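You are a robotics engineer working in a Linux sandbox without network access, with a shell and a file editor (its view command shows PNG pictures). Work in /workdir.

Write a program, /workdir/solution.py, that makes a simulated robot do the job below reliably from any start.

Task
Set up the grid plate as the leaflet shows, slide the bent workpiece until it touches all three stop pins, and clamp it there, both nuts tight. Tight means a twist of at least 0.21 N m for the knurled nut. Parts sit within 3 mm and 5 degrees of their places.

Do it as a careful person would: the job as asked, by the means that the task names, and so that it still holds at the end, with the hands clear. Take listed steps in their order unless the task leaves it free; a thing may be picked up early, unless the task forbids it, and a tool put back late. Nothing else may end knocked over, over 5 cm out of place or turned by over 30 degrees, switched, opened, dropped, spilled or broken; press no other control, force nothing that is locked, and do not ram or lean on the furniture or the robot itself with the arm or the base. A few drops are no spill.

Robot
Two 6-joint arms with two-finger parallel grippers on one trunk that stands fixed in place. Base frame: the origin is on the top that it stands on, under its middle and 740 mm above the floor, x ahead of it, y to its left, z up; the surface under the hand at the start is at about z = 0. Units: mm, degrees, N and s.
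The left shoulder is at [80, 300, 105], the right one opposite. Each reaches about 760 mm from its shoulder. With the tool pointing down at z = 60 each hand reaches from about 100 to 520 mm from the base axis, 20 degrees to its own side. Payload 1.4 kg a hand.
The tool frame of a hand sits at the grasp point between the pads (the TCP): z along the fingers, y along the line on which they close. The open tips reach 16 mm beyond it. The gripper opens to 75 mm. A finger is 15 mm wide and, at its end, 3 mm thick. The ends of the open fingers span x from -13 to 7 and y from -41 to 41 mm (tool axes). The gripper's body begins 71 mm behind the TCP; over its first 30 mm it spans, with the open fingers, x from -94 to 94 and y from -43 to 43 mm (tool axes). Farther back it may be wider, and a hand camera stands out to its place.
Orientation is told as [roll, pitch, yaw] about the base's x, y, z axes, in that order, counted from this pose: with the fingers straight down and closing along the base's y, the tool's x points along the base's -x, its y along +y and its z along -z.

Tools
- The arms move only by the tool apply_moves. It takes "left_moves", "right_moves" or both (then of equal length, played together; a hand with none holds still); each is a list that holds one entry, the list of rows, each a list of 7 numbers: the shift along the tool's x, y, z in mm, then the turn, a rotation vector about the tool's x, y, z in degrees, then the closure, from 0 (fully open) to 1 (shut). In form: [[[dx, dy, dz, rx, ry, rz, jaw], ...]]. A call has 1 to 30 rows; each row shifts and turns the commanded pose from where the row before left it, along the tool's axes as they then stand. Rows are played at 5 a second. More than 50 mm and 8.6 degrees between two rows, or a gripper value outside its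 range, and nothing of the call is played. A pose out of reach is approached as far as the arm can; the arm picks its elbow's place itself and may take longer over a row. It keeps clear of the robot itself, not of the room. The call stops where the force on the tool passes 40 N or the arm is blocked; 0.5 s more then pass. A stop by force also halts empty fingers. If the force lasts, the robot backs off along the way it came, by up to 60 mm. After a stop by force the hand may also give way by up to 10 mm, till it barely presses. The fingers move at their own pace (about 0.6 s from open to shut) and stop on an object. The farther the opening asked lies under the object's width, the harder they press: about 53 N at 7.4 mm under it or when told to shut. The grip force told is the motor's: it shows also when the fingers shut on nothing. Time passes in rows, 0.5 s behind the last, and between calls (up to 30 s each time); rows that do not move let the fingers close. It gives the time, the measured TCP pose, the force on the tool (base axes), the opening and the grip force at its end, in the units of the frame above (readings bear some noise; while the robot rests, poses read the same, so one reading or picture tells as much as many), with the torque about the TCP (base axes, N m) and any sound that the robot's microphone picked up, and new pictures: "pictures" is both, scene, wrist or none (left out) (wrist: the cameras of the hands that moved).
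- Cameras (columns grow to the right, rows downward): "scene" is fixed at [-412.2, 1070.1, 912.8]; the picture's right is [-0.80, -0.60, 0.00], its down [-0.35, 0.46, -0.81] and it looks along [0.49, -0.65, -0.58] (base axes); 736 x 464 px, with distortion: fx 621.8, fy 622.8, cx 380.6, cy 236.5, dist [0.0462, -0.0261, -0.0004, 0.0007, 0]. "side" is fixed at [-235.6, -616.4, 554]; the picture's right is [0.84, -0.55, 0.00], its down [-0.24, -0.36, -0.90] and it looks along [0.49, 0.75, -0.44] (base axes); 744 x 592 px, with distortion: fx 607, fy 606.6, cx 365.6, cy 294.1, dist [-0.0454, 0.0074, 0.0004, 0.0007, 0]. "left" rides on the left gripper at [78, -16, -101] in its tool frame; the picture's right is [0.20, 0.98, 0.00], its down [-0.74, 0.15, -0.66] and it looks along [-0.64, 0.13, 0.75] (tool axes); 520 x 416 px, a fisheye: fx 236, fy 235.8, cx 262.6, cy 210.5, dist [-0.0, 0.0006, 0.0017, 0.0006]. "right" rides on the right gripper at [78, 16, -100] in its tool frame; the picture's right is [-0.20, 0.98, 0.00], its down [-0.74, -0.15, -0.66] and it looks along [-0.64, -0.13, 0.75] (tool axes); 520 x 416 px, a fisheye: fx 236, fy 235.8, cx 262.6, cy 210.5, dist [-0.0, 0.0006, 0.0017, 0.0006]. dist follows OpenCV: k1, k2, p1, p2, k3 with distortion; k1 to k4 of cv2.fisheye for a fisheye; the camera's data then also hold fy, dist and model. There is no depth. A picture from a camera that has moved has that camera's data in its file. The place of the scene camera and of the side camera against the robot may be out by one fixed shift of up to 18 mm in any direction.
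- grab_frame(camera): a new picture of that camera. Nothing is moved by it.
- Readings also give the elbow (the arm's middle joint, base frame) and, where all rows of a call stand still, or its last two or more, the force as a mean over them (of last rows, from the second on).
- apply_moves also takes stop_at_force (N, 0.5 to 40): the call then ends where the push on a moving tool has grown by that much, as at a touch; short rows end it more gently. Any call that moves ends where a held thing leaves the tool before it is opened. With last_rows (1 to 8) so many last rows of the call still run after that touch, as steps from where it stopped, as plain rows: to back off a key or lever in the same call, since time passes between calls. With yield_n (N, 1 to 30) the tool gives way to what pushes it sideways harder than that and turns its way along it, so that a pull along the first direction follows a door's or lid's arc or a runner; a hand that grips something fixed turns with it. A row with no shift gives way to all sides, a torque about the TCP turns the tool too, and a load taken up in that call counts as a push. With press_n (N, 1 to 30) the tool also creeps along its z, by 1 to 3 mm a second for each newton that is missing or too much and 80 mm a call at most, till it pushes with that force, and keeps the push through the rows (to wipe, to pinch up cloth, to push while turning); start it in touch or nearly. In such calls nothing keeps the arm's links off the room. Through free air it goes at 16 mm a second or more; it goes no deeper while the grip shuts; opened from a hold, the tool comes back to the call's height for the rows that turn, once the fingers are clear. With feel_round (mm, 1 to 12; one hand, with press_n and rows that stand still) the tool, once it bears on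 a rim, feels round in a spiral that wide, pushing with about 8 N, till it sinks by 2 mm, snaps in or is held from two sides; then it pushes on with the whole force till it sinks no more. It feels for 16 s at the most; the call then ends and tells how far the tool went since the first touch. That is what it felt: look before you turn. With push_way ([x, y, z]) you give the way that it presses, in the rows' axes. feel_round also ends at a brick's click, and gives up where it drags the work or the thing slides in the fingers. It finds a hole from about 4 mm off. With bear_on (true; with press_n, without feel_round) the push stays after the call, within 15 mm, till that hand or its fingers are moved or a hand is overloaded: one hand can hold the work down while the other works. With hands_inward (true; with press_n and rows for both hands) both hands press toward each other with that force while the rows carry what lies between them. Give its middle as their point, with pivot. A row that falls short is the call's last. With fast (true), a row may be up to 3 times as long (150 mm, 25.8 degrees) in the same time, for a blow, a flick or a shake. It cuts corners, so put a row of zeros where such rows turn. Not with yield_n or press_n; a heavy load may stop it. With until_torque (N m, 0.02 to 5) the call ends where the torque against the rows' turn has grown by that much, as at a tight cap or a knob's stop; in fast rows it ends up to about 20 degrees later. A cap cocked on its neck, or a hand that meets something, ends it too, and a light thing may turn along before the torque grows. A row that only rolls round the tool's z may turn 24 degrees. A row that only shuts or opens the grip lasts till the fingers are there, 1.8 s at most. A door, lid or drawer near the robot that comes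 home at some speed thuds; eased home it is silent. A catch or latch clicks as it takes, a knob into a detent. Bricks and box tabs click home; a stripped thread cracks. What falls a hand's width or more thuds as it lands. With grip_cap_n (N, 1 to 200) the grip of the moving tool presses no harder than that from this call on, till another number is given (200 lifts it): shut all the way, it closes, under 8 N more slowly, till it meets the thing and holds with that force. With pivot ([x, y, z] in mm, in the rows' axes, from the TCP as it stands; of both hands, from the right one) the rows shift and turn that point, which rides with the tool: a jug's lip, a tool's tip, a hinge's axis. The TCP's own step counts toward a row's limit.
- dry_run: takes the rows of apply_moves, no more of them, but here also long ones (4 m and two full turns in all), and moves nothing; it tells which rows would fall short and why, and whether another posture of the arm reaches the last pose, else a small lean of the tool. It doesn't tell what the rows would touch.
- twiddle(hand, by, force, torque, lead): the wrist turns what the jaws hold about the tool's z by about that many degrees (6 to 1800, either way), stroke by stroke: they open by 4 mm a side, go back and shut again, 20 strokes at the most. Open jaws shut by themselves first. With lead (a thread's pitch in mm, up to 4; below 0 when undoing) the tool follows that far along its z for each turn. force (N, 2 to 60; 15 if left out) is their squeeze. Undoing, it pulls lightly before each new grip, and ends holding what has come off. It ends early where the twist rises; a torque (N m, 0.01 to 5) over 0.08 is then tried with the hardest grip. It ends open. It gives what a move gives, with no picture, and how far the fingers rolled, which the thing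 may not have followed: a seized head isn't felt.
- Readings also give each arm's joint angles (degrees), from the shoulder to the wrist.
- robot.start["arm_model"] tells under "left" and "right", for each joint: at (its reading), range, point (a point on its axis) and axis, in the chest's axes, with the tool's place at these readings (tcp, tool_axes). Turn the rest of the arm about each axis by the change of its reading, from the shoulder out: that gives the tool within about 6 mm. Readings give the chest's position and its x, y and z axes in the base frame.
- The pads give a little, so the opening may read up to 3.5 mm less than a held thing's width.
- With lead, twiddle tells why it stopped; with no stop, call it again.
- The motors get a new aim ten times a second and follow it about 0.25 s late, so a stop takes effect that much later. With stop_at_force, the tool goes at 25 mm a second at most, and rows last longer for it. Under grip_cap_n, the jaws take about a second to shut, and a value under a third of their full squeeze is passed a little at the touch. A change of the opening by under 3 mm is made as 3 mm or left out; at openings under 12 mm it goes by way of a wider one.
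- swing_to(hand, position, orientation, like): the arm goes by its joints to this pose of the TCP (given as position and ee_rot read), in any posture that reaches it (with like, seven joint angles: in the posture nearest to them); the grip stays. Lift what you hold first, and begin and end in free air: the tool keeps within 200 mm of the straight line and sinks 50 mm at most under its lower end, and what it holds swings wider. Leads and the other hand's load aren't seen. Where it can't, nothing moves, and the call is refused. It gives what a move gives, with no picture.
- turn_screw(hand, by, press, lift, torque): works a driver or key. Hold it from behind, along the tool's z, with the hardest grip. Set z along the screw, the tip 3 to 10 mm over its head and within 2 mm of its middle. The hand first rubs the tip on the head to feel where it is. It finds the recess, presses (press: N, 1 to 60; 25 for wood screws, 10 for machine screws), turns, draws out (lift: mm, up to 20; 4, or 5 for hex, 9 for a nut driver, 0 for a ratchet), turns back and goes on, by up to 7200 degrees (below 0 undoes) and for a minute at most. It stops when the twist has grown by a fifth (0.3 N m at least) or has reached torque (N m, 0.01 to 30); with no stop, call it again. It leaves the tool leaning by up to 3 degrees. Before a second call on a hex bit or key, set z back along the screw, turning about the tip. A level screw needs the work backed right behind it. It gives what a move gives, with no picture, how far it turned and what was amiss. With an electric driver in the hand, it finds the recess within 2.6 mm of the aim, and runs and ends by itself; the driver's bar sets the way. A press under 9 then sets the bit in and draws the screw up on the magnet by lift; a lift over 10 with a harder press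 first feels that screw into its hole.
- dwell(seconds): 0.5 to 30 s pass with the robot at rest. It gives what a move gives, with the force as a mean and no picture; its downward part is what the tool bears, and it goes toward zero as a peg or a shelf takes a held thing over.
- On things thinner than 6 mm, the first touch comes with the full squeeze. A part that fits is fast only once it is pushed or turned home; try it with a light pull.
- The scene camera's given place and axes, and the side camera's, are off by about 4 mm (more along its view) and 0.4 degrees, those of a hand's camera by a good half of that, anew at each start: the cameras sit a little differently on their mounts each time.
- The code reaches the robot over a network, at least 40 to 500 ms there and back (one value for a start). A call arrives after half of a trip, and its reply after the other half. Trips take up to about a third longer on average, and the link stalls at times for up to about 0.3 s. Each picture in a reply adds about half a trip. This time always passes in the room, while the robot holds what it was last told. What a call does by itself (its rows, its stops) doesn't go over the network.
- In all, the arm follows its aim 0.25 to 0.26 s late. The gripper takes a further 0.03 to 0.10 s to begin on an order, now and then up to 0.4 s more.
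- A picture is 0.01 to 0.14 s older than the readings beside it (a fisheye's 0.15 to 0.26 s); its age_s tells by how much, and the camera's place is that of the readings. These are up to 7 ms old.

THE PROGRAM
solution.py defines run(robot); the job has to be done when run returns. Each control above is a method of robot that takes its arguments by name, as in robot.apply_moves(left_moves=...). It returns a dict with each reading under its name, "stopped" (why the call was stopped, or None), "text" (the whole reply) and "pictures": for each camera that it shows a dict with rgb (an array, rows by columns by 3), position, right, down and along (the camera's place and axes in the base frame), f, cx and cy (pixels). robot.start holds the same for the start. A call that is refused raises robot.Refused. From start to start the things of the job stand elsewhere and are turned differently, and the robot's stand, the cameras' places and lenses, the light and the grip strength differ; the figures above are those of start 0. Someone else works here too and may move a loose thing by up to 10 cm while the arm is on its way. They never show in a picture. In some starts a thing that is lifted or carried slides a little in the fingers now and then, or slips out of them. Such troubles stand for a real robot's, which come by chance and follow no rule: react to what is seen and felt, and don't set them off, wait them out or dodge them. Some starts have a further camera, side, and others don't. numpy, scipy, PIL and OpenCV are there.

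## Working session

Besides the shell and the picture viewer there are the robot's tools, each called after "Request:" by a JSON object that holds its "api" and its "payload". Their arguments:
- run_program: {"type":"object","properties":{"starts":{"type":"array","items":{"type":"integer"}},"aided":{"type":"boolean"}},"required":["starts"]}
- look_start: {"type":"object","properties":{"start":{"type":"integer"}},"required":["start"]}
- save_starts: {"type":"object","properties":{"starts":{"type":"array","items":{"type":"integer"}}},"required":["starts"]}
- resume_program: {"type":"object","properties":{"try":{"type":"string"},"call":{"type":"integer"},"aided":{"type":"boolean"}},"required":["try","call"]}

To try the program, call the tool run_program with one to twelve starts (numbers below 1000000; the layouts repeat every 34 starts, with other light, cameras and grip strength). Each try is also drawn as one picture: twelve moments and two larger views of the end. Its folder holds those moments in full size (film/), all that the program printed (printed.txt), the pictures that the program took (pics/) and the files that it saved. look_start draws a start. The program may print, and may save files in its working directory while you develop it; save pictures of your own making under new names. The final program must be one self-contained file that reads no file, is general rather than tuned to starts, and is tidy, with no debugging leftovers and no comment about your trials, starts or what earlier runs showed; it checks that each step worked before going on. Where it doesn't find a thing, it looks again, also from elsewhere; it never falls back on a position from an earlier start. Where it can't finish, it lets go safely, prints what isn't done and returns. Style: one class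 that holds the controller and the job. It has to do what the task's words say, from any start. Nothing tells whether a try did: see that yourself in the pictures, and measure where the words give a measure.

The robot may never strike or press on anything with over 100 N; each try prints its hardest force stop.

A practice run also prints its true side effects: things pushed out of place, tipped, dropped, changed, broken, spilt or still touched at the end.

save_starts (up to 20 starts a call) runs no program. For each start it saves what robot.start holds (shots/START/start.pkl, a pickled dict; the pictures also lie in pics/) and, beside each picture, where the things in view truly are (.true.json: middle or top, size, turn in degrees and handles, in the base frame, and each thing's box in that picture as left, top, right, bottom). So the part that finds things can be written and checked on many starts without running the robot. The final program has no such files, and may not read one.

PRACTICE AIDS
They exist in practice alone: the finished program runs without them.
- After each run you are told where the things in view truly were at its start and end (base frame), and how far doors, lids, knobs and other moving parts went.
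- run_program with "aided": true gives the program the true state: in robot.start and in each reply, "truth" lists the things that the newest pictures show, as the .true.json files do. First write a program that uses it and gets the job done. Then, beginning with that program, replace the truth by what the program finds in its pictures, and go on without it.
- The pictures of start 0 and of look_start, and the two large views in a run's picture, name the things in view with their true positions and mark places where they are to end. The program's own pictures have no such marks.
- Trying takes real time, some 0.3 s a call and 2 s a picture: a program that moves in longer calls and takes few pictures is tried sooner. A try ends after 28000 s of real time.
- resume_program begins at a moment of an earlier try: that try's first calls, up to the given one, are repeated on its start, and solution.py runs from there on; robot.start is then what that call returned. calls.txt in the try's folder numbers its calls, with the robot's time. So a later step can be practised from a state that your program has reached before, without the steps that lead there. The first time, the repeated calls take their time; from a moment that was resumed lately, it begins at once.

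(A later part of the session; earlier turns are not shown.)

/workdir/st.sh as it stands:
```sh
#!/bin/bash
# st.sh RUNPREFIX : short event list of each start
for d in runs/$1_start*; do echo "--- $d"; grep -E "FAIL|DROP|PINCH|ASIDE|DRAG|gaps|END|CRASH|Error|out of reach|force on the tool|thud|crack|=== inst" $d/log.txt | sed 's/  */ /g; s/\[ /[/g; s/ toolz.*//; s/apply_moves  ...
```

```bash
cd /workdir && N=28 ./st.sh 034 | cut -c1-200 | tail -n 190
```

```text
--- runs/034_start109
[176s pad C3] [220s pad E3] [303s pad D2] [339s pin B3] [375s pin C4] [418s pin E4] 
440s #199 DROPPED [233.5 -387.9 108.3] [472s workpiece D3] 
502s #237 gaps 57 [-0.75, -1.17, -0.65] [572s sleeve C1] [613s sleeve E1] [693s strap C1] [739s strap E1] 
797s #399 SEAT FAILED nut 5 lean 0 (-0.4,-0.2>-2.2) (-0.7,1.1>-1.9) (0.4,-1.3>-1.8) (0.5,0.3>-1.7) (-3.2,-0.1> 
797s #399 PUT FAILED C1 grip [1.4 0. 29.6] [811s nut C1] 
817s #413 right hand out of reach, approached as far as the arm can: row 8 (row 8: the arm would meet the robo 
821s #413 GO FAILED right [-74.1 -21.1 45.5 -24.1 -1. 59. ] [-69.4 -10.7 40.6 -19.4 -0.8 69.1] 
821s #414 right hand out of reach, approached as far as the arm can: row 18 (row 18: joint 4 at its end (1 is  
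825s #414 GO FAILED right [11.6 7. 32.1 -8.2 -1.5 93.1] [3.8 -1.6 35.7 -4.9 2.6 100.9] 
825s #415 right hand out of reach, approached as far as the arm can: row 1 (row 1: joint 4 at its end (1 is at 
826s #415 GO FAILED right [-48. 13.5 27.4 -8.1 0.3 -68.9] [1.9 -3.7 35.9 -4.8 3.5 103.4] 
826s #416 right hand out of reach, approached as far as the arm can: row 2 (row 2: joint 4, 6 at its end (1 is 
827s #416 GO FAILED right [-2.5 -8.7 37.6 -9.9 6.5 110.1] [-0. -6.2 38.1 -4.8 1.2 116.3] 
827s #417 right hand out of reach, approached as far as the arm can: row 1 (row 1: joint 4, 6 at its end (1 is 
828s #417 GO FAILED right [-6.6 -6.8 35.9 -11.6 9.7 99.6] [-0. -6.1 38.4 -4.7 0.8 116.6] 
828s #418 right hand out of reach, approached as far as the arm can: row 1 (row 1: joint 4, 6 at its end (1 is 
829s #418 GO FAILED right [-17.1 -24.5 37.6 -8.5 11.2 107.4] [0.1 -6.3 39.4 -4.7 -0.6 118.5] 
829s #419 right hand out of reach, approached as far as the arm can: row 1 (row 1: joint 4, 6 at its end (1 is 
830s #419 GO FAILED right [-17.4 -25.2 37.9 -11.2 11.7 92.5] [2.5 -5.2 40.2 -4.7 -1.5 118.9] 
830s #420 right hand out of reach, approached as far as the arm can: row 1 (row 1: joint 4, 6 at its end (1 is 
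831s #420 GO FAILED right [-19.1 -27.3 39.1 -18.8 8.7 48.5] [2.9 -5.3 40.5 -4.7 -1.6 118.9] 
831s #421 right hand out of reach, approached as far as the arm can: row 1 (row 1: joint 4, 6 at its end (1 is 
832s #421 GO FAILED right [-25.7 -7.3 28. -9.1 15.6 73.7] [3.9 -5. 40.5 -4.7 -1.7 118.9] 
832s #422 right hand out of reach, approached as far as the arm can: row 1 (row 1: joint 4, 6 at its end (1 is 
833s #422 GO FAILED right [-60. 0. 10. -18. -0. -0.] [4.8 -5.1 41.2 -4.7 -1.9 119. ] 
833s #423 right hand out of reach, approached as far as the arm can: row 1 (row 1: joint 4, 6 at its end (1 is 
834s #423 GO FAILED right [-60. 0. 10. -18. -0. -0.] [5.1 -5.2 41.3 -4.7 -1.9 119. ] 
834s #424 right hand out of reach, approached as far as the arm can: row 1 (row 1: joint 4, 6 at its end (1 is 

--- runs/034_start15
[178s pad C3] [216s pad E3] [285s pad D2] [322s pin B3] [364s pin C4] [397s pin E4] 
425s #204 GO FAILED right [38.8 16.8 -4. -12.4 1.1 51.5] [-2.5 30.6 -21.4 -14.9 0. 44.1] 
428s #206 PUT FAILED D3 grip [0.7 44. 29.5] 
433s #208 DROPPED [477.2 -351. 185.5] [463s workpiece D3] 
516s #248 gaps 57 [-0.13, -0.47, -0.2] [548s sleeve C1] [586s sleeve E1] [628s strap C1] [661s strap E1] [705s nut C1] [747s nut E1] 
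750s #376 gaps 86 [-0.18, -0.5, -0.23] 
1139s #500 gaps 93 [-0.3, -0.56, -0.21] 
1148s #502 END cpu 83 rss 502 views 94 
--- runs/034_start16
[178s pad C3] [207s pad E3] 
332s #157 SEAT FAILED pad 10 lean 54 (-0.5,0.4>-3.2) (-1.0,0.1>-3.1) (0.1,-1.5>-2.4) (2.1,2.3>-1.3) (-3.3,-0.2 
332s #157 PUT FAILED D2 grip [18.4 -0.1 26.6] 
384s #199 SEAT FAILED pad 10 lean 55 (-0.4,-0.1>-3.7) (-1.3,0.4>-2.8) (0.1,-1.8>-3.5) (1.9,1.0>-1.4) (-4.1,-0. 
384s #199 PUT FAILED D2 grip [19.1 -0.1 26. ] [407s pad D2] [439s pin B3] [465s pin C4] [498s pin E4] [539s workpiece D3] 
576s #306 gaps 57 [-1.13, -0.67, -1.03] [620s sleeve C1] [674s sleeve E1] 
702s #387 left hand out of reach, approached as far as the arm can: row 3 (row 3: the arm would meet the robot 
703s #387 glide out of reach [1.7 2. 28.9] F [0.6 0.2 2.2] w 38.0 
703s #388 left hand out of reach, approached as far as the arm can: row 7 (row 7: joint 4 at its end (1 is at  
705s #388 glide out of reach [0.9 -1.4 18.1] F [2.7 -8.3 2.7] w 38.0 [752s strap C1] [829s strap E1] [856s nut C1] [882s nut E1] 
885s #493 gaps 90 [-1.11, -0.62, -0.92] 
1242s #613 gaps 97 [-0.91, -0.23, -0.35] 
1246s #614 END cpu 92 rss 497 views 98 
--- runs/034_start17
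[172s pad C3] [220s pad E3] [256s pad D2] [286s pin B3] [319s pin C4] [361s pin E4] [437s workpiece D3] 
468s #231 gaps 55 [-0.49, -0.88, -0.99] [500s sleeve C1] [536s sleeve E1] [575s strap C1] 
703s #386 SITS FAILED strap 
742s #402 PUT FAILED E1 grip [-3. -0.1 19.1] [824s strap E1] [862s nut C1] [893s nut E1] 
897s #482 gaps 93 [-0.45, -0.58, -1.03] 
1280s #598 gaps 100 [-0.54, -0.52, -0.88] 
1290s #600 END cpu 89 rss 521 views 101 
--- runs/034_start18
[194s pad C3] [242s pad E3] [350s pad D2] [376s pin B3] [419s pin C4] 
452s #224 GO FAILED right [25.9 9.5 16.6 -38.6 -2. -11.1] [26. 9.7 17. -38.9 -2. -11. ] 
454s #226 PUT FAILED E4 grip [5.2 0. 38.8] 
458s #228 DROPPED [335.9 -162. 147.9] 
549s #296 SEAT FAILED pin 10 lean 60 (-0.3,-0.4>-0.4) (-1.6,0.8>-3.9) (1.0,-1.9>1.0) (1.9,0.3>-5.0) (-4.4,-0.5 
549s #296 PUT FAILED E4 grip [39.8 -0.3 34.9] 
552s #298 PUT FAILED E4 grip [43.8 -0.9 30.1] [604s pin E4] [639s workpiece D3] 
666s #367 gaps 73 [-0.3, -0.74, -0.53] [697s sleeve C1] [730s sleeve E1] [760s strap C1] 
784s #436 GO FAILED right [0.1 -9.3 45.6 -34.5 -0.2 89.9] [-0.9 19.7 5.8 -29.8 0.3 19.5] 
785s #438 PUT FAILED None grip [-3.3 -0. 19.5] 
790s #440 DROPPED [386.4 -321.3 145.8] [847s strap E1] [873s nut C1] [915s nut E1] 
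918s #518 gaps 107 [-0.09, -0.48, -0.36] 
1297s #635 gaps 114 [-0.13, -0.62, -0.5] 
1306s #637 END cpu 108 rss 502 views 115 
--- runs/034_start5
[169s pad C3] [199s pad E3] [227s pad D2] [255s pin B3] [280s pin C4] [308s pin E4] [357s workpiece D3] 
383s #212 gaps 50 [-0.91, -0.67, -1.0] [412s sleeve C1] [460s sleeve E1] [490s strap C1] [530s strap E1] [570s nut C1] [611s nut E1] 
615s #360 gaps 75 [-1.19, -0.51, 0.14] 
1001s #484 gaps 82 [-1.09, -0.68, -0.0] 
1004s #485 END cpu 70 rss 502 views 83 
```

```bash
cd /workdir && wc -l src/*.py && tail -n 30 runs/034_start109/log.txt | cut -c1-260; tail -n 20 runs/034_start109/printed.txt
```

```text
   189 src/a_geo.py
   251 src/b_see.py
   302 src/b_tparts.py
   135 src/b_umap.py
    11 src/b_vjob.py
   136 src/c_arm.py
   111 src/d_cal.py
   159 src/e_plan.py
   125 src/f_find.py
   148 src/f_grasp.py
   326 src/g_act.py
   231 src/h_job.py
     4 src/z_run.py
  2128 total
884s #472 apply_moves | right hand out of reach, approached as far as the arm can: row 1 (row 1: joint 4, 6 at its end (1 is at the shoulder); short by 8.0 mm and 8.0 degrees) right joints allow a turn about the tool's z of: [250.0, 0.0]
885s #472 GO FAILED right [-60.   0.  10. -18.  -0.  -0.] [  7.4  -5.6  41.9  -4.6  -2.1 119. ]
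885s #473 apply_moves | right hand out of reach, approached as far as the arm can: row 1 (row 1: joint 4, 6 at its end (1 is at the shoulder); short by 8.0 mm and 8.0 degrees) right joints allow a turn about the tool's z of: [250.0, 0.0]
886s #473 GO FAILED right [-60.   0.  10. -18.  -0.  -0.] [  7.4  -5.6  41.9  -4.6  -2.1 119. ]
886s #474 apply_moves | right hand out of reach, approached as far as the arm can: row 1 (row 1: joint 4, 6 at its end (1 is at the shoulder); short by 8.0 mm and 8.0 degrees) right joints allow a turn about the tool's z of: [250.0, 0.0]
887s #474 GO FAILED right [-60.   0.  10. -18.  -0.  -0.] [  7.4  -5.6  41.9  -4.6  -2.1 119. ]
887s #475 apply_moves | right hand out of reach, approached as far as the arm can: row 1 (row 1: joint 4, 6 at its end (1 is at the shoulder); short by 8.0 mm and 8.0 degrees) right joints allow a turn about the tool's z of: [250.0, 0.0]
888s #475 GO FAILED right [-60.   0.  10. -18.  -0.  -0.] [  7.4  -5.6  41.9  -4.6  -2.1 119. ]
888s #476 apply_moves | right hand out of reach, approached as far as the arm can: row 1 (row 1: joint 4, 6 at its end (1 is at the shoulder); short by 8.0 mm and 8.0 degrees) right joints allow a turn about the tool's z of: [250.0, 0.0]
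889s #476 GO FAILED right [-60.   0.  10. -18.  -0.  -0.] [  7.4  -5.7  41.9  -4.6  -2.  119. ]
889s #477 apply_moves | right hand out of reach, approached as far as the arm can: row 1 (row 1: joint 4, 6 at its end (1 is at the shoulder); short by 8.0 mm and 8.0 degrees) right joints allow a turn about the tool's z of: [250.0, 0.0]
890s #477 GO FAILED right [  -5.1   -9.9   20.2  -26.9   35.8 -103.7] [  7.4  -5.7  41.9  -4.6  -2.  119. ]
890s #478 apply_moves | right hand out of reach, approached as far as the arm can: row 1 (row 1: joint 4, 6 at its end (1 is at the shoulder); short by 9.0 mm and 8.0 degrees) right joints allow a turn about the tool's z of: [250.0, 0.0]
891s #478 GO FAILED right [ 11.9 -24.9  32.2  -9.9  35.8 -78.7] [  7.4  -5.7  41.9  -4.6  -2.  119. ]
891s #479 apply_moves | right hand out of reach, approached as far as the arm can: row 1 (row 1: joint 4, 6 at its end (1 is at the shoulder); short by 12.0 mm and 8.0 degrees) right joints allow a turn about the tool's z of: [250.0, 0.0]
892s #479 GO FAILED right [-42.1  -9.9  20.2 -26.9  35.8 -98.7] [  7.4  -5.7  41.9  -4.6  -2.  119. ]
892s #480 apply_moves | right hand out of reach, approached as far as the arm can: row 1 (row 1: joint 4, 6 at its end (1 is at the shoulder); short by 6.0 mm and 8.0 degrees) right joints allow a turn about the tool's z of: [250.0, 0.0]
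893s #480 GO FAILED right [-85.1 -24.9  30.2 -11.9  35.8 -98.7] [  7.4  -5.7  41.9  -4.6  -2.  119. ]
893s #481 apply_moves | right hand out of reach, approached as far as the arm can: row 1 (row 1: joint 4, 6 at its end (1 is at the shoulder); short by 6.0 mm and 7.0 degrees) right joints allow a turn about the tool's z of: [250.0, 0.0]
894s #481 GO FAILED right [-50.1   5.1   0.2  -6.9 -24.2  96.3] [  7.4  -5.7  41.9  -4.6  -2.  119. ]
894s #482 apply_moves | right hand out of reach, approached as far as the arm can: row 1 (row 1: joint 4, 6 at its end (1 is at the shoulder); short by 36.0 mm and 8.0 degrees) right joints allow a turn about the tool's z of: [250.0, 0.0]
895s #482 GO FAILED right [ 21.9  -7.9  10.2 -13.9 -29.2 101.3] [  7.4  -5.7  41.9  -4.6  -2.  119. ]
895s #482  recognise []  0.1cpu
895s #483 apply_moves | right hand out of reach, approached as far as the arm can: row 1 (row 1: joint 4, 6 at its end (1 is at the shoulder); short by 32.0 mm and 7.0 degrees) right joints allow a turn about the tool's z of: [250.0, 0.0]
897s #483 GO FAILED right [ 87.9  -0.4   9.1 -12.3 -10.5 107.4] [  7.4  -5.7  41.9  -4.6  -2.  119. ]
897s #484 apply_moves | right hand out of reach, approached as far as the arm can: row 1 (row 1: the arm would meet the robot's body; short by 47.0 mm and 8.0 degrees) right joints allow a turn about the tool's z of: [250.0, 0.0]
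898s #484 GO FAILED right [ 88.8   6.4   2.   -8.6 -11.   91.3] [  7.4  -5.7  41.9  -4.6  -2.  119. ]
898s #486 apply_moves | right hand out of reach, approached as far as the arm can: row 1 (row 1: joint 4, 6 at its end (1 is at the shoulder); short by 21.0 mm and 6.0 degrees) right joints allow a turn about the tool's z of: [250.0, 0.0]
899s #486 GO FAILED right [-60.   0.  10. -18.  -0.  -0.] [  8.4  -5.7  42.1  -4.7  -1.6 119.1]
899s #486 END cpu 90 rss 490 views 88
Not done: row 1 steps farther than a row can; nothing moved. Not in place: nut at E1. The workpiece is not clamped.
```

```bash
cd /workdir && cat src/c_arm.py src/e_plan.py
```

```text
class Fixturer:
    """Drives both arms, keeps a model of the bench and does the job."""

    def __init__(self, robot):
        self.robot = robot
        self.arms = [self.new_arm(name) for name in SIDE]
        self.plate, self.busy, self.missed = None, None, {}
        self.parts, self.furniture, self.leaflet, self.rack = [], [], [], []
        self.clear, self.bin, self.known, self.ground = np.zeros((4, *CELLS.shape[:2]), bool)

    # ---- Arms

    def new_arm(self, name):
        start = self.robot.start
        tool = read_pose(start, name)
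        q = joints_for(SIDE[name], tool)
        mount = np.linalg.inv(tool) @ camera_pose(start["pictures"][name])
        return Record(name=name, side=SIDE[name], q=q, aim=q.copy(), slack=0.0, jaw=0.0, force=np.zeros(3),
                      width=start[name + "_width"], given_mount=mount, mount=mount, errors=ERROR_MEAN.copy(),
                      base=np.eye(4), sightings=[], failures=[], barred=[], trail=[], held=None)

    def note(self, arm, tool):
        q = joints_for(arm.side, tool)
        arm.slack = np.clip(arm.slack + (q[0] - arm.q[0]) / JOINT_PLAY, -1, 1)
        arm.q = q

    def take_reply(self, reply):
        self.reply = reply
        for arm in self.arms:
            self.note(arm, read_pose(reply, arm.name))
            arm.width = reply[arm.name + "_width"]
            arm.force = np.array(reply.get(arm.name + "_mean force", reply[arm.name + "_wrist_force"]))
        return reply

    def joints(self, arm):
        return arm.q + joint_errors(arm.errors, arm.q, arm.slack)

    def tool(self, arm, q=None):
        return arm.base @ chain(arm.side, self.joints(arm) if q is None else q)[0] @ pose(position=arm.errors[12] * Z)

    def solve(self, arm, tool):
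        return joints_for(arm.side, np.linalg.inv(arm.base) @ tool @ pose(position=-arm.errors[12] * Z))

    def aims(self, arm, path):
        """Commands that lead each moving joint by its friction and play, and leave the others slack."""
        at, way, slack, out = self.joints(arm), np.zeros(6), arm.slack, [arm.aim]
        for q in path:
            moving = np.abs(q - at) > 0.05
            way, at = np.where(moving, np.sign(q - at), way), np.where(moving, q, at)
            slack = way[0] or slack
            out.append(at + way * FRICTION - joint_errors(arm.errors, at - arm.errors[:6], slack))
        return np.clip(out, JOINT_LOW - 1, JOINT_HIGH + 1), way

    def play(self, paths, free=True, **options):
        """Moves arms along (arm, joint path) pairs of equal length. Tells why they stopped short, if they did."""
        plans = [(arm, *self.aims(arm, path)) for arm, path in paths]
        limits = (135, 24) if options.get("fast") else (45, 8)
        cuts = np.max([row_lengths(steps_between(chain(arm.side, aims)[0]), *limits) for arm, aims, _ in plans], 0)
        clock = np.concatenate([[0]] + [k + np.linspace(0, 1, int(cut) + 2)[1:] for k, cut in enumerate(cuts)])
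        for first in range(0, len(clock) - 1, 30):
            moves = {}
            for arm, aims, _ in plans:
                part = resample(aims, np.arange(len(aims)), clock[first:first + 31])
                moves.update(rows_along(arm, part))
                arm.aim = part[-1]
            reply = self.take_reply(self.robot.apply_moves(pictures="none", **moves, **options))
            if reply["stopped"]:
                for arm, _, _ in plans:
                    arm.aim = arm.q.copy()
                return reply["stopped"]
            if "out of reach" in reply["text"] and any(np.abs(arm.q - arm.aim).max() > 2 for arm, _, _ in plans):
                return "out of reach"
        for arm, _, way in plans if free else ():
            surplus = arm.aim - arm.q - way * FRICTION
            beyond = np.sign(surplus) * np.maximum(np.abs(surplus) - np.where(way, 0.35, FRICTION + 0.1), 0)
            arm.aim = arm.aim - beyond - 0.3 * np.abs(way) * (surplus - beyond)
        return None

    def sweep(self, arm, stations, rows=0):
        """A path by the joints through stations, gentle at both ends."""
        stations = [self.joints(arm), *stations]
        fine = np.vstack([np.linspace(a, b, 24, endpoint=False) for a, b in zip(stations, stations[1:])] + [stations[-1]])
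        clock = np.r_[0, np.cumsum(row_lengths(steps_between(self.tool(arm, fine)), 32, 6.5) + 1e-6)]
        rows = max(rows, int(clock[-1]) + 3)
        speed = np.minimum(np.minimum(np.arange(rows) + 1, np.arange(rows, 0, -1)), 3)
        return resample(fine, clock, np.cumsum(speed) / speed.sum() * clock[-1])

    def line(self, arm, goal, step, start=None):
        """The joint path that takes the tool straight to a pose, in steps of so many mm."""
        start = self.tool(arm) if start is None else start
        change = as_change(np.linalg.inv(start) @ goal)
        rows = int(max(np.linalg.norm(change[:3]) / step, np.linalg.norm(change[3:]) / 4)) + 1
        return self.solve(arm, np.array([start @ nudge(change * (k + 1) / rows) for k in range(rows)]))

    def glide(self, arm, goal, step=8, free=True, **options):
        """Takes the tool straight to a pose, as far as that is in reach."""
        path = self.line(arm, goal, step)
        path = path[np.cumprod(self.reachable(arm, path, -6)) > 0]
        return self.play([(arm, path)], free, **options) if len(path) else "out of reach"

    def settle(self, arm, goal, point=(0, 0, 0), within=0.6, tries=7):
        """Brings a point of the tool to where it lies at a near pose. Each joint that moves adds scatter, so few do."""
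        weight = np.array([1, 1, 0.6, 0.9, 0.9, 0.5])
        for _ in range(tries):
            q = self.joints(arm)
            _, joints, axes = chain(arm.side, q)
            tool, joints = self.tool(arm), place(arm.base, joints)
            at = place(tool, np.asarray(point, float))
            miss = weight * np.r_[place(goal, np.asarray(point, float)) - at, as_change(goal @ np.linalg.inv(tool))[3:]]
            if np.linalg.norm(miss[:2]) < within and np.linalg.norm(miss) < 2 * within:
                return True
            effect = weight[:, None] * np.vstack([np.radians(np.cross(axes, at - joints)).T, axes.T])
            choices = []
            for code in range(1, 64):
                used = effect * (code >> np.arange(6) & 1)
                change = np.linalg.solve(used.T @ used + 0.01 * np.eye(6), used.T @ miss)
                choices.append((np.sum((miss - used @ change) ** 2) + np.sum((JOINT_SCATTER * used) ** 2), code, change))
            if not self.reachable(arm, q + min(choices)[2], -1) or self.play([(arm, [q + min(choices)[2]])]):
                break
        return False

    def set_jaw(self, arm, width, rows):
        """Opens or shuts the fingers over so many rows, the arm at rest; with no rows, during its next move."""
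        jaws = np.linspace(1 - arm.width / 75, 1 - width / 75, rows + 1)[1:].clip(0, 1)
        arm.jaw = float(np.clip(1 - width / 75, 0, 1))
        if rows:
            moves = {arm.name + "_moves": [[[0] * 6 + [jaw] for jaw in jaws.tolist()]]}
            self.take_reply(self.robot.apply_moves(pictures="none", **moves))

    def look(self, arm):
        picture = self.robot.grab_frame(camera=arm.name)["pictures"][arm.name]
        self.note(arm, camera_pose(picture) @ np.linalg.inv(arm.given_mount))
        return Record(arm=arm, rgb=picture["rgb"], q=arm.q, slack=arm.slack, width=arm.width,
                      lens=(picture["f"], picture["fy"], picture["cx"], picture["cy"], *picture["dist"]),
                      others=[(other, other.q) for other in self.arms])

    # ---- Planning

    def obstacles(self, ignore=None):
        """Everything that an arm has to keep clear of, but for the bench top, the plate and the robot itself."""
        shapes = list(self.furniture)
        if self.plate is not None:
            shapes += [solid(self.plate @ pose(position=GRID[name]), (0, 0, STUD_HEIGHT), 4) for name in STUDS]
        for part in self.parts:
            if part is not ignore and part.grip is None:
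                shapes += part_solids(part)
        return shapes

    def clearance(self, arm, q, balls, shapes):
        """For each row of joint angles, the gap to the bench top or the plate, that to some solids, and that to the robot."""
        tool, (links, thick) = self.tool(arm, q), link_balls(arm.side, q)
        points, radii = place(tool, balls[:, :3]), balls[:, 3]
        below = np.minimum((points[..., 2] - radii).min(1), (links[..., 2] - thick).min(1))
        beside = np.full(len(q), np.inf)
        body = np.min([(gap(link, points) - radii).min(1) for link in arm_solids(arm.side, q)[:3]], 0)
        centre = place(tool, np.array([[0, 0, -70.0]]))
        span = np.linalg.norm(balls[:, :3] - [0, 0, -70], axis=1).max() + 60
        plate = [] if self.plate is None else [self.plate_solid()]
        for least, group in ((below, plate), (beside, shapes), (body, BODY[arm.side])):
            for shape in group:
                near = gap(shape, centre)[:, 0] < span
                np.minimum(least, (gap(shape, links) - thick).min(1), out=least)
                if near.any():
                    least[near] = np.minimum(least[near], (gap(shape, points[near]) - radii).min(1))
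        return np.array([below, beside, body])

    def permitted(self, arm, q):
        """Which rows of joint angles the robot's guard lets an arm reach, one after the other, coming from above."""
        other = self.arms[arm is self.arms[0]]
        if other.held or not self.park(other):
            return np.ones(len(q), bool)
        high = raised_over(q[0])
        lead = np.vstack([np.linspace(self.joints(arm), high, 7)[1:], np.linspace(high, q[0], 7)[1:-1]])
        try:
            text = self.robot.dry_run(**rows_along(arm, self.aims(arm, np.vstack([lead, q]))[0]))["text"]
        except self.robot.Refused:
            return np.ones(len(q), bool)
        short = [int(row) for rows in re.findall(r"short: row ([\d, ]+)", text) for row in rows.split(",")]
        return ~np.isin(len(lead) + 1 + np.arange(len(q)), short)

    def balls(self, arm):
        """The hand with what it holds, or with the room that its fingers need for their next move."""
        if arm.held:
            return np.vstack([hand_balls(arm.width, arm.width), load_balls(arm.held)])
        return hand_balls(*sorted([arm.width, 75 * (1 - arm.jaw)], reverse=True))

    def plate_solid(self):
        return solid(shifted(self.plate, -PLATE_TOP * Z), (*PLATE_HALF, PLATE_TOP))

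    def reachable(self, arm, q, spare=2.0):
        read = q - arm.errors[:6]
        with np.errstate(invalid="ignore"):
            return ((read > JOINT_LOW + spare) & (read < JOINT_HIGH - spare)).all(-1) & (q[..., 2] > min(spare, 0) - 62)

    def route(self, arm, goal):
        """Stations of a free way by the joints to a goal, or None. A way with less room is taken if there is no other."""
        start, balls, shapes = self.joints(arm), self.balls(arm), self.obstacles()
        known = {}

        def rooms(q):
            below, beside, body = self.clearance(arm, q, balls, shapes)
            return np.array([np.minimum(below, beside), body])

        def free(a, b, care):
            key = a.tobytes() + b.tobytes()
            if key not in known:
                q = np.linspace(a, b, int(np.abs((b - a) * [2, 2, 2, 1.4, 1, 0.6]).max() / 4) + 2)
                known[key] = np.array([np.abs((q - end) * [5, 5, 5, 4, 3, 1]).max(1) for end in (start, goal)]), *rooms(q)
            away, room, body = known[key]
            near_ends = (ends[:, :, None] + 0.15 * care ** 2 * away * [[[1]], [[0.3]]]).min(1)
            return (np.all(room > np.minimum(care * TRAVEL_GAP, near_ends[0] - 1.5))
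                    and np.all(body > np.minimum(min(care, 1) * BODY_CLEAR, near_ends[1] - 4 / care)))

        def ways_up(q):
            lifts = [q + [0, -lean, -bend, 0, 0, 0] for lean, bend in ((4, 3), (10, 3), (5, 14), (22, 0), (15, 25))]
            lifts += list(self.solve(arm, shifted(self.tool(arm, q), np.outer((50, 120), Z))))
            lifts += [raised_over(q), np.array([q[0], -12, 14, -30, 0, q[5]])]
            return [lift for lift in lifts if self.reachable(arm, lift, 0)]

        ends, ups, downs = rooms(np.array([start, goal])), ways_up(start), ways_up(goal)
        options = [[]] + [[q] for q in ups + downs] + [[a, b] for a in ups for b in downs]
        options.sort(key=lambda via: effort(np.diff([start, *via, goal], axis=0)).sum())
        options += [[a, ups[-1], downs[-1], b] for a in ups for b in downs]
        for care in (1.8, 1, 0.55, 0.3)[not arm.held:]:
            for via in options:
                stations = [start, *via, goal]
                if all(free(a, b, care) for a, b in zip(stations, stations[1:])):
                    return stations[1:]
        return None

    def travel(self, arm, goal):
        """Takes an arm to joint angles through free air, with the other one parked. Tells whether it got there."""
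        if not self.reachable(arm, goal, -6) or not self.park(self.arms[arm is self.arms[0]]):
            return False
        self.busy = arm
        return self.go(arm, goal)

    def go(self, arm, goal):
        """Takes an arm along a route. Out of a dead end it first goes back the way it came."""
        stations = self.route(arm, goal)
        while stations is None and arm.trail and self.route(arm, mirrored(arm.side, PARK)) is None:
            self.play([(arm, self.sweep(arm, [arm.trail.pop()]))])
            stations = self.route(arm, goal)
        if stations is None:
            return False
        arm.trail = [*arm.trail, self.joints(arm), *stations[:-1]][-12:]
        if self.play([(arm, self.sweep(arm, stations))]):
            return False
        return row_lengths(steps_between(np.array([self.tool(arm), self.tool(arm, goal)])), 22, 4.5)[0] < 1

    def park(self, arm):
        goal = mirrored(arm.side, PARK)
        return np.abs(arm.q + arm.errors[:6] - goal).max() < 5 or self.go(arm, goal)

    def view_poses(self, arm, target, distance, rate):
        """Free poses from which a hand's camera sees a point, best first. rate(lines of sight, joints) is their cost."""
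        turns = np.array(np.meshgrid(np.arange(-180, 180, 15), np.arange(-60, 36, 12), np.arange(-45, 46, 15))).reshape(3, -1)
        rotations = turn(Z, turns[0]) @ turn(Y, turns[1]) @ turn(X, turns[2]) @ DOWN
        spot = place(arm.mount, distance * unit(np.array([0, -0.42, 1])))
        tools = pose(rotations, target - rotations @ spot)
        q = self.solve(arm, tools)
        good = self.reachable(arm, q, 4)
        q, eyes = q[good], (tools[good] @ arm.mount)[:, :3, 3]
        order = np.argsort(rate(unit(target - eyes), q) + 0.1 * effort(q - self.joints(arm)))
        balls, shapes = hand_balls(75, 0), self.obstacles()
        for batch in np.split(order, range(24, len(order), 24)):
            roomy = (self.clearance(arm, q[batch], balls, shapes).T > [10, 10, 28]).all(1)
            sight = np.linspace(eyes[batch], target - 45 * unit(target - eyes[batch]), 12, axis=1)
            screens = shapes + BODY[arm.side] + arm_solids(arm.side, q[batch])[:3]
            yield from q[batch[roomy & (np.min([gap(shape, sight).min(1) for shape in screens], 0) > 10)]]

    def look_at(self, arm, target, distances, rate):
        """A picture of a point from a fitting pose, or None."""
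        for distance in distances:
            for _, q in zip(range(4), self.view_poses(arm, target, distance, rate)):
                if self.travel(arm, q):
                    return self.develop(self.look(arm))
        return None

    def look_from(self, slant, point, distances, earlier=()):
        """A picture of a point at about a slant from above, from another side than earlier ones. None if no arm gets there."""
        def rate(sight, q):
            same = [np.maximum(sight @ unit(point - view.camera[:3, 3]) - 0.7, 0) for view in earlier]
            return ((np.degrees(np.arccos(-sight[:, 2])) - slant) / 16) ** 2 + np.abs(q[:, 4]) / 40 + 20 * sum(same)

        def remoteness(arm):
            return abs(np.hypot(point[0] - 60, point[1] - 300 * arm.side) - 280) - 40 * (arm is self.busy)

        for arm in sorted(self.arms, key=remoteness):
            self.set_jaw(arm, 75, 0)
            view = self.look_at(arm, point, distances, rate)
            if view is not None:
                return view
        return None
```

```bash
cd /workdir && cat src/g_act.py
```

```text
    # ---- Close looks

    def unhidden(self, view, part=None):
        """A picture without what the parts hide. Given a part, all that stands in front of it is left out."""
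        eye = view.camera[:3, 3]
        reach = np.inf if part is None else np.linalg.norm(middle(part) - eye)
        before = [other for other in self.parts if other is not part and np.linalg.norm(middle(other) - eye) < reach]
        hidden = cover(view, [piece for other in before for piece in part_pieces(other)], 2)
        if part is not None:
            walls = [shape for shape in self.rack + [self.plate_solid()] if middle(part)[2] < shape.at[2, 3] + shape.half[2]]
            hidden |= shade_of(view, walls, reach)
        return masked(view, hidden)

    def refit(self, view, part, frame, spread, moves=()):
        """Corrects a part's pose from a picture, if it is about where it was taken to be, or where one of some moves
        in a frame would have put it."""
        view = self.unhidden(view, part)
        trials = [(part.at, reaches, 0) for reaches in (REACHES[-4:], REACHES[-6:], REACHES)]
        trials += [(frame @ move @ np.linalg.inv(frame) @ part.at, REACHES[-6:], 0.05 + 0.3 * abs(move[0, 2])) for move in moves]
        best, found = 0.7 if part.kind is WORKPIECE else 0.5, False
        for guess, reaches, handicap in trials:
            fit = fit_outline([view], part.kind, guess, frame, spread, reaches)
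            merit = fit.quality - handicap - 0.008 * bool(moves) * np.sum((fit.change[:6] / spread) ** 2)
            if merit > max(best + 0.02, 0.68 * bool(handicap)):
                best, found, part.at = merit, True, fit.at
            if best > 0.83:
                break
        return found

    def refit_resting(self, view, part, spread):
        return self.refit(view, part, pose(position=middle(part)), resting_spread(part, spread))

    def refit_held(self, view, part):
        """Finds where a part lies in the fingers; it may have slid down or swivelled."""
        tool = self.tool(view.arm)
        part.at = tool @ part.grip
        slips = [pose(turn(Y, angle), -slide * tool[2, :3] * (X + Z)) for angle in (0, 15, -15, 30, -30) for slide in range(0, 25, 6)]
        self.refit(view, part, tool, [2.5, 0.5, 1.5, 1.5, 3, 1.5], slips[1:])
        part.grip = np.linalg.inv(tool) @ part.at

    def plate_in(self, view):
        """The plate's pose as one picture has it, which cancels what is left of the arm's errors there.
        If much is left, the picture is also used for the calibration."""
        fix = find_holes(self.unhidden(view), np.linalg.inv(self.plate) @ view.camera, 0.6)
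        if fix is None:
            return self.plate
        seen = np.linalg.inv(fix.camera) @ pose(position=HOLE_DEPTH_SEEN * Z)
        if len(fix.holes) > 6 and np.linalg.norm((view.camera @ seen - self.plate)[:3, 3]) > 4.5:
            self.add_sighting(view, fix)
        return view.camera @ seen

    def identify(self, views, part):
        """The kinds and poses that fit near pictures of a part, best first, with scores up to 1."""
        open_views, out = [self.unhidden(view, part) for view in views], []
        bare = [self.bare(view, part) for view in open_views]
        steel = part.kind is WORKPIECE

        def rated(guess, used, spread):
            frame = pose(position=middle(guess))
            fit = fit_outline(open_views[used], guess.kind, guess.at, frame, spread, REACHES if steel else (7, 5, 3, 2, 2))
            coloured = match(bare[used], guess.kind, place(fit.at, guess.kind.middle), [fit.at], 1)[0][0]
            return fit.quality if steel else 0.6 * fit.quality + 0.4 * coloured, fit.at

        for leaning in (False, True):
            ranked = list(self.explain(bare, alike(part.kind), middle(part), leaning))
            standing = distinct([guess for guess in ranked if guess.at[2, 2] > 0.99], 180, 2)
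            guesses = list(dict.fromkeys(distinct(ranked, 35, 4) + standing))
            if steel:
                around = dots((-20, 0, 20), (-20, 0, 20)) if leaning else dots([0], [0])
                guesses += [new_part(WORKPIECE, part.at @ pose(turn(Z, yaw), at), 0) for at in around for yaw in (0, 14, -14)]
            for guess in guesses:
                if leans(guess):
                    guess.at = rated(guess, slice(None), [4, 4, 4, 10, 10, 10])[1]
                fits = [rated(guess, slice(k, k + 1), resting_spread(guess, 4 + 4 * steel)) for k in range(len(views))]
                unlikely = 0.05 * leans(guess) + 0.05 * (guess.at[2, 2] < -0.9 and guess.kind is not PAD)
                at = fits[0][1] if leans(guess) else grounded(views[0], guess, fits[0][1])
                if guess.kind is NUT and abs(at[2, 2]) > 0.99:
                    at = way_up(views[0], guess, at)
                out.append(new_part(guess.kind, at, np.mean([score for score, _ in fits]) - unlikely))
            out.sort(key=lambda guess: -guess.score)
            if out and out[0].score > (0.8 if steel else 0.7):
                break
        return distinct(out, 20, 2)

    def inspect(self, part):
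        """Looks at a resting part from near by and follows it if it was moved. It is forgotten if it is not found."""
        for _ in range(3):
            views, guesses, least = [], [], {"black": 0.52, "steel": 0.7}.get(part.kind.colour, 0.4)
            for slant in (12, 36) if part.kind is WORKPIECE else (36, 64):
                view = self.look_from(slant, middle(part), (160, 200, 260, 340), views)
                if view is None:
                    break
                views.append(view)
                guesses = self.identify(views, part)
                scores = [guess.score for guess in guesses] + [0, 0]
                if scores[0] < 0.25 or scores[0] > max(0.62, least + 0.1, scores[1] + 0.11) and not leans(guesses[0]):
                    break
            if guesses and guesses[0].score > least:
                part.kind, part.at, part.score = guesses[0].kind, guesses[0].at, guesses[0].score
                self.map_around(views, middle(part))
                return True
            moved = self.recognise(views, [part.kind], cells_near(middle(part), 150), part) if views else []
            moved = [guess for guess in moved if guess.score > 0.25 and np.linalg.norm(middle(guess) - middle(part)) > 8]
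            if not moved:
                break
            part.kind, part.at = moved[0].kind, moved[0].at
        self.forget(part)
        return False

    def on_plate(self, part):
        return gap(self.plate_solid(), middle(part)[None] * (X + Y))[0] < 0

    def forget(self, part):
        self.parts.remove(part)
        self.missed[part.kind] = middle(part) * (X + Y)

    def survey(self):
        """Pictures of the whole bench from both hands."""
        views = []
        for arm in self.arms:
            self.set_jaw(arm, 75, 0)
            views += [self.look(arm) for q in SURVEY if self.travel(arm, mirrored(arm.side, q) + arm.errors[:6])]
        return views

    def take_stock(self, views):
        """Maps the bench anew, with all the loose parts on it."""
        self.parts = [part for part in self.parts if part.home]
        self.map_bench(views)
        self.parts += self.recognise(views, KINDS)
        self.map_clutter()

    def candidates(self, kind):
        """Things that may be loose parts of a kind: known ones, then ones near where it was lost, then ones anywhere."""
        def known():
            loose = [part for part in self.parts if not part.home and part.kind in alike(kind)]
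            return sorted(loose, key=lambda part: (part.tries + (part.kind is not kind), not self.on_plate(part), -part.score))

        def around(point, distances, looks):
            views = []
            for _ in range(looks):
                views += filter(None, [self.look_from(10, point, distances, views)])
                for part in self.recognise(views, [kind], cells_near(point, 260))[:3] if views else ():
                    self.parts.append(part)
                    yield part

        yield from known()
        if kind in self.missed:
            yield from around(self.missed[kind], (250, 320), 3)
        self.take_stock([self.develop(view) for view in self.survey()])
        yield from known()
        for _, point, _ in islands(opened(self.ground & ~self.clear & ~self.known, 4)):
            yield from around(point, (200, 280), 1)
        for point in dots((160, 420), (0, 280, -280, 560, -560)):
            yield from around(point, (280, 360), 1)

    # ---- Handling

    def attempt(self, action, part, step):
        """Does a planned step. If it fails, steps like it count as costlier from then on."""
        if step and not action(part, step):
            step.arm.failures.append(step.tool)
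            return False
        return bool(step)

    def grasp(self, part, step):
        """Shuts the fingers on a part. Tells whether they have it."""
        arm, kind = step.arm, part.kind
        self.set_jaw(arm, (step.width or kind.width) + JAW_ROOM, 0)
        if not self.travel(arm, self.solve(arm, hover(step.tool))):
            return False
        before = part.at
        if not self.refit_resting(self.develop(self.look(arm)), part, 1.5):
            return False
        tool = part.at @ np.linalg.inv(before) @ step.tool
        if np.linalg.norm((tool - step.tool)[:3, 3]) > 8:
            return False
        if self.glide(arm, tool @ pose(position=-4 * Z), 9):
            self.glide(arm, hover(self.tool(arm)), 8)
            return False
        self.settle(arm, tool, within=0.9, tries=3)
        self.set_jaw(arm, 0, 4)
        if not self.holds(arm, kind) and (arm.width < 4 or kind is WORKPIECE):
            self.let_go(arm, step.width or kind.width)
            return False
        part.grip, part.source, arm.held = np.linalg.inv(self.tool(arm)) @ part.at, tool, part
        if self.holds(arm, kind) and step.width is None:
            anchor = place(np.linalg.inv(part.at), tool[:3, 3]) * (Z if kind.closing is None else 1)
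            part.grip = squared(kind, part.grip, anchor)
        return True

    def holds(self, arm, kind):
        """Whether the fingers stand as they do with a part squarely between them."""
        return abs(arm.width + 1.2 - kind.width) < 2.6 and arm.width > EMPTY

    def unhand(self, arm):
        if arm.held:
            arm.held.at = self.tool(arm) @ arm.held.grip
            arm.held.grip = arm.held = None

    def let_go(self, arm, width=0):
        """Opens the fingers beyond a width, or beyond where they stand, and backs away."""
        self.unhand(arm)
        self.set_jaw(arm, max(width, arm.width + 1) + JAW_ROOM - 4, 3)
        self.glide(arm, hover(self.tool(arm)), 8)

    def tool_for(self, part, at, near):
        """The tool's pose, closest to a given one, that holds a part at a pose."""
        spin = 0
        if part.kind.closing is None:
            local = np.linalg.inv(at) @ near @ part.grip
            spin = np.degrees(np.arctan2(local[1, 0] - local[0, 1], local[0, 0] + local[1, 1]))
        return at @ pose(turn(Z, spin)) @ np.linalg.inv(part.grip)

    def put(self, part, step):
        """Carries the part in the hand to a stop and sets it down, still held. Tells whether that worked."""
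        arm, stop, grip = step.arm, step.stop, part.grip
        arrived = self.travel(arm, self.solve(arm, shifted(step.tool, stop.rise * Z)))
        if not arrived:
            self.glide(arm, shifted(self.tool(arm), 30 * Z), 5)
        view = self.develop(self.look(arm))
        at = stop.at if stop.name is None else self.plate_in(view) @ np.linalg.inv(self.plate) @ stop.at
        self.refit_held(view, part)
        tool = self.tool_for(part, at, step.tool)
        if not arrived or twist(part.kind, grip, part.grip) > 5 or np.linalg.norm((tool - step.tool)[:3, 3]) > 7:
            return False
        if not self.reachable(arm, self.solve(arm, shifted(tool, np.outer((0, stop.rise), Z))), 0).all():
            return False
        if self.sunk(part.kind, stop.at):
            return self.seat(arm, part, tool, self.sunk(part.kind, stop.at))
        self.settle(arm, shifted(tool, (stop.rise - 8) * Z), part.kind.middle @ part.grip[:3, :3].T + part.grip[:3, 3], 1.5, 2)
        return not (self.glide(arm, shifted(tool, 3 * Z), 5) or self.glide(arm, shifted(tool, -2 * Z), 2, False))

    def seat(self, arm, part, tool, depth):
        """Lowers a held part into its hole or over its stud. While it bears on the rim, it is tried farther and farther aside,
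        mostly along the camera's line of sight, where the pictures tell least. If it bears too early, it hangs lower."""
        along = turn(Z, heading(tool[:3, 3] - (tool @ arm.mount)[:3, 3]))
        rim, floor = tool[2, 3] + depth, tool[2, 3] + THREAD_LENGTH * (part.kind is NUT)
        tries, spacing = (22, 0.8) if part.kind is STRAP else (10, 1.5)
        for k in range(tries):
            aim = shifted(tool, along @ (turn(Z, 137.5 * k)[:, 0] * spacing * np.sqrt(k) * [1.25, 0.8, 0]))
            self.glide(arm, shifted(aim, (depth + 5) * Z), 6)
            self.settle(arm, shifted(aim, (depth + 3) * Z), part.grip[:3, 3], 0.5, 2 if k else 4)
            aim[2, 3] = max(self.tool(arm)[2, 3], rim + 3) - 15
            if self.glide(arm, aim, 3, False) or not self.holds(arm, part.kind):
                break
            here = self.tool(arm)
            if here[2, 3] < max(rim - 6, (rim + floor) / 2):
                self.glide(arm, shifted(here, (floor - 3 - here[2, 3]) * Z), 3, False)
                return True
            if here[2, 3] > rim + 4.5:
                part.grip = shifted(part.grip, (rim - here[2, 3]) * here[2, :3] * (X + Z))
                break
        self.glide(arm, shifted(self.tool(arm), (max(rim - self.tool(arm)[2, 3], 0) + LIFT + 4) * Z), 5)
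        return False

    def dropped(self, arm):
        """Whether the part has left the fingers. Then it is lost till it is found again."""
        part = arm.held
        if arm.width > EMPTY:
            return False
        self.let_go(arm)
        self.forget(part)
        return True

    def set_aside(self, arm):
        """Leaves the part in the hand at a free place near by, from a little above it if the fingers are in the way,
        or else where it was taken."""
        part, here = arm.held, self.tool(arm)[:3, 3]
        near = sorted(self.relays(part), key=lambda stop: np.linalg.norm(stop.at[:3, 3] - here) + 30 * stop.cost)[:80]
        stops = (self.stop(part.kind, shifted(stop.at, height * Z), name=stop.name) for height in (0, 7, 18)
                 for stop in near if not (height and stop.name))
        for _, step in zip(range(4), filter(None, (self.plan(part, stop, arm, False) for stop in stops))):
            if self.attempt(self.put, part, step):
                return self.let_go(arm)
            if self.dropped(arm):
                return None
        self.travel(arm, self.solve(arm, shifted(part.source, 60 * Z)))
        lowest = place(self.tool(arm) @ part.grip, part.kind.corners)[:, 2].min()
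        self.glide(arm, shifted(self.tool(arm), -lowest * Z), 4, False, stop_at_force=12)
        return self.let_go(arm)

    def drag(self, piece):
        """Draws the workpiece toward an arm with shut fingers laid behind its flange, for when it is too far to be gripped."""
        arm = min(self.arms, key=lambda arm: abs(piece.at[1, 3] - 300 * arm.side))
        shapes, toward = self.obstacles(piece), heading([60, 300 * arm.side, 0] - piece.at[:3, 3])
        leans = (turn(Z, toward + np.arange(150, 211, 10))[:, None] @ turn(Y, -np.arange(3, 50, 5)) @ DOWN).reshape(-1, 3, 3)
        spots = np.repeat(dots(np.arange(-56, 57, 8), np.arange(-36, 31, 6)), len(leans), 0)
        tools = pose(np.resize(leans, (len(spots), 3, 3)), place(piece.at, spots + 3 * Z)) @ pose(position=(-6, 0, -16))
        q = self.solve(arm, np.array([tools, shifted(tools, 40 * Z)]))
        good = self.reachable(arm, q, 3).all(0)
        good[good] = self.clearance(arm, q[0, good], hand_balls(0, 0), shapes + part_solids(piece)[1:])[1:].min(0) > 2
        best = np.where(good, tools[:, 2, 2] + np.abs(spots[:, 0]) / 40, np.inf).argmin()
        ways = turn(Z, toward + np.arange(-70, 71, 10))[:, :, 0]
        swept = place(piece.at, WORKPIECE.balls[:, :3]) + ways[:, None, None] * np.linspace(30, DRAG, 5)[:, None, None]
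        room = np.min([gap(shape, swept).min((1, 2)) for shape in shapes + FEET + [self.plate_solid()]], 0)
        along, across, _ = (ways @ piece.at[:3, :3]).T
        hooked = np.abs(spots[best, 0] + (44 - spots[best, 1]) * along / np.maximum(across, 0.01))
        pull = DRAG * ways[(np.minimum(room, 20) + 30 * ways @ ways[7] - 100 * ramp(hooked, 35, 70)).argmax()]
        self.set_jaw(arm, 0, 0)
        if good.any() and self.travel(arm, q[1, best]):
            self.glide(arm, shifted(tools[best], -5 * Z), 5, False)
            self.glide(arm, shifted(tools[best], pull - 5 * Z), 3, False)
            piece.at = shifted(piece.at, 0.4 * pull)
            self.glide(arm, shifted(self.tool(arm), 60 * Z - 0.15 * pull), 6)

    def carry(self, part, goal):
        """Takes a part to a goal, or to a place from which it can be taken better. Tells whether it is at the goal."""
        take = self.plan(part, goal) or self.plan_pinch(part)
        if take is None and part.kind is WORKPIECE and not self.on_plate(part):
            self.drag(part)
            return False
        if not self.attempt(self.grasp, part, take):
            part.tries += 1
            return False
        arm = take.arm
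        self.glide(arm, shifted(self.tool(arm), (take.stop.rise + 3) * Z), 5)
        for _ in range(4):
            step = take.width is None and self.holds(arm, part.kind) and self.plan(part, goal, arm)
            if self.attempt(self.put, part, step):
                self.let_go(arm)
                return step.stop is goal
            if self.dropped(arm):
                return False
        self.set_aside(arm)
        return False
```

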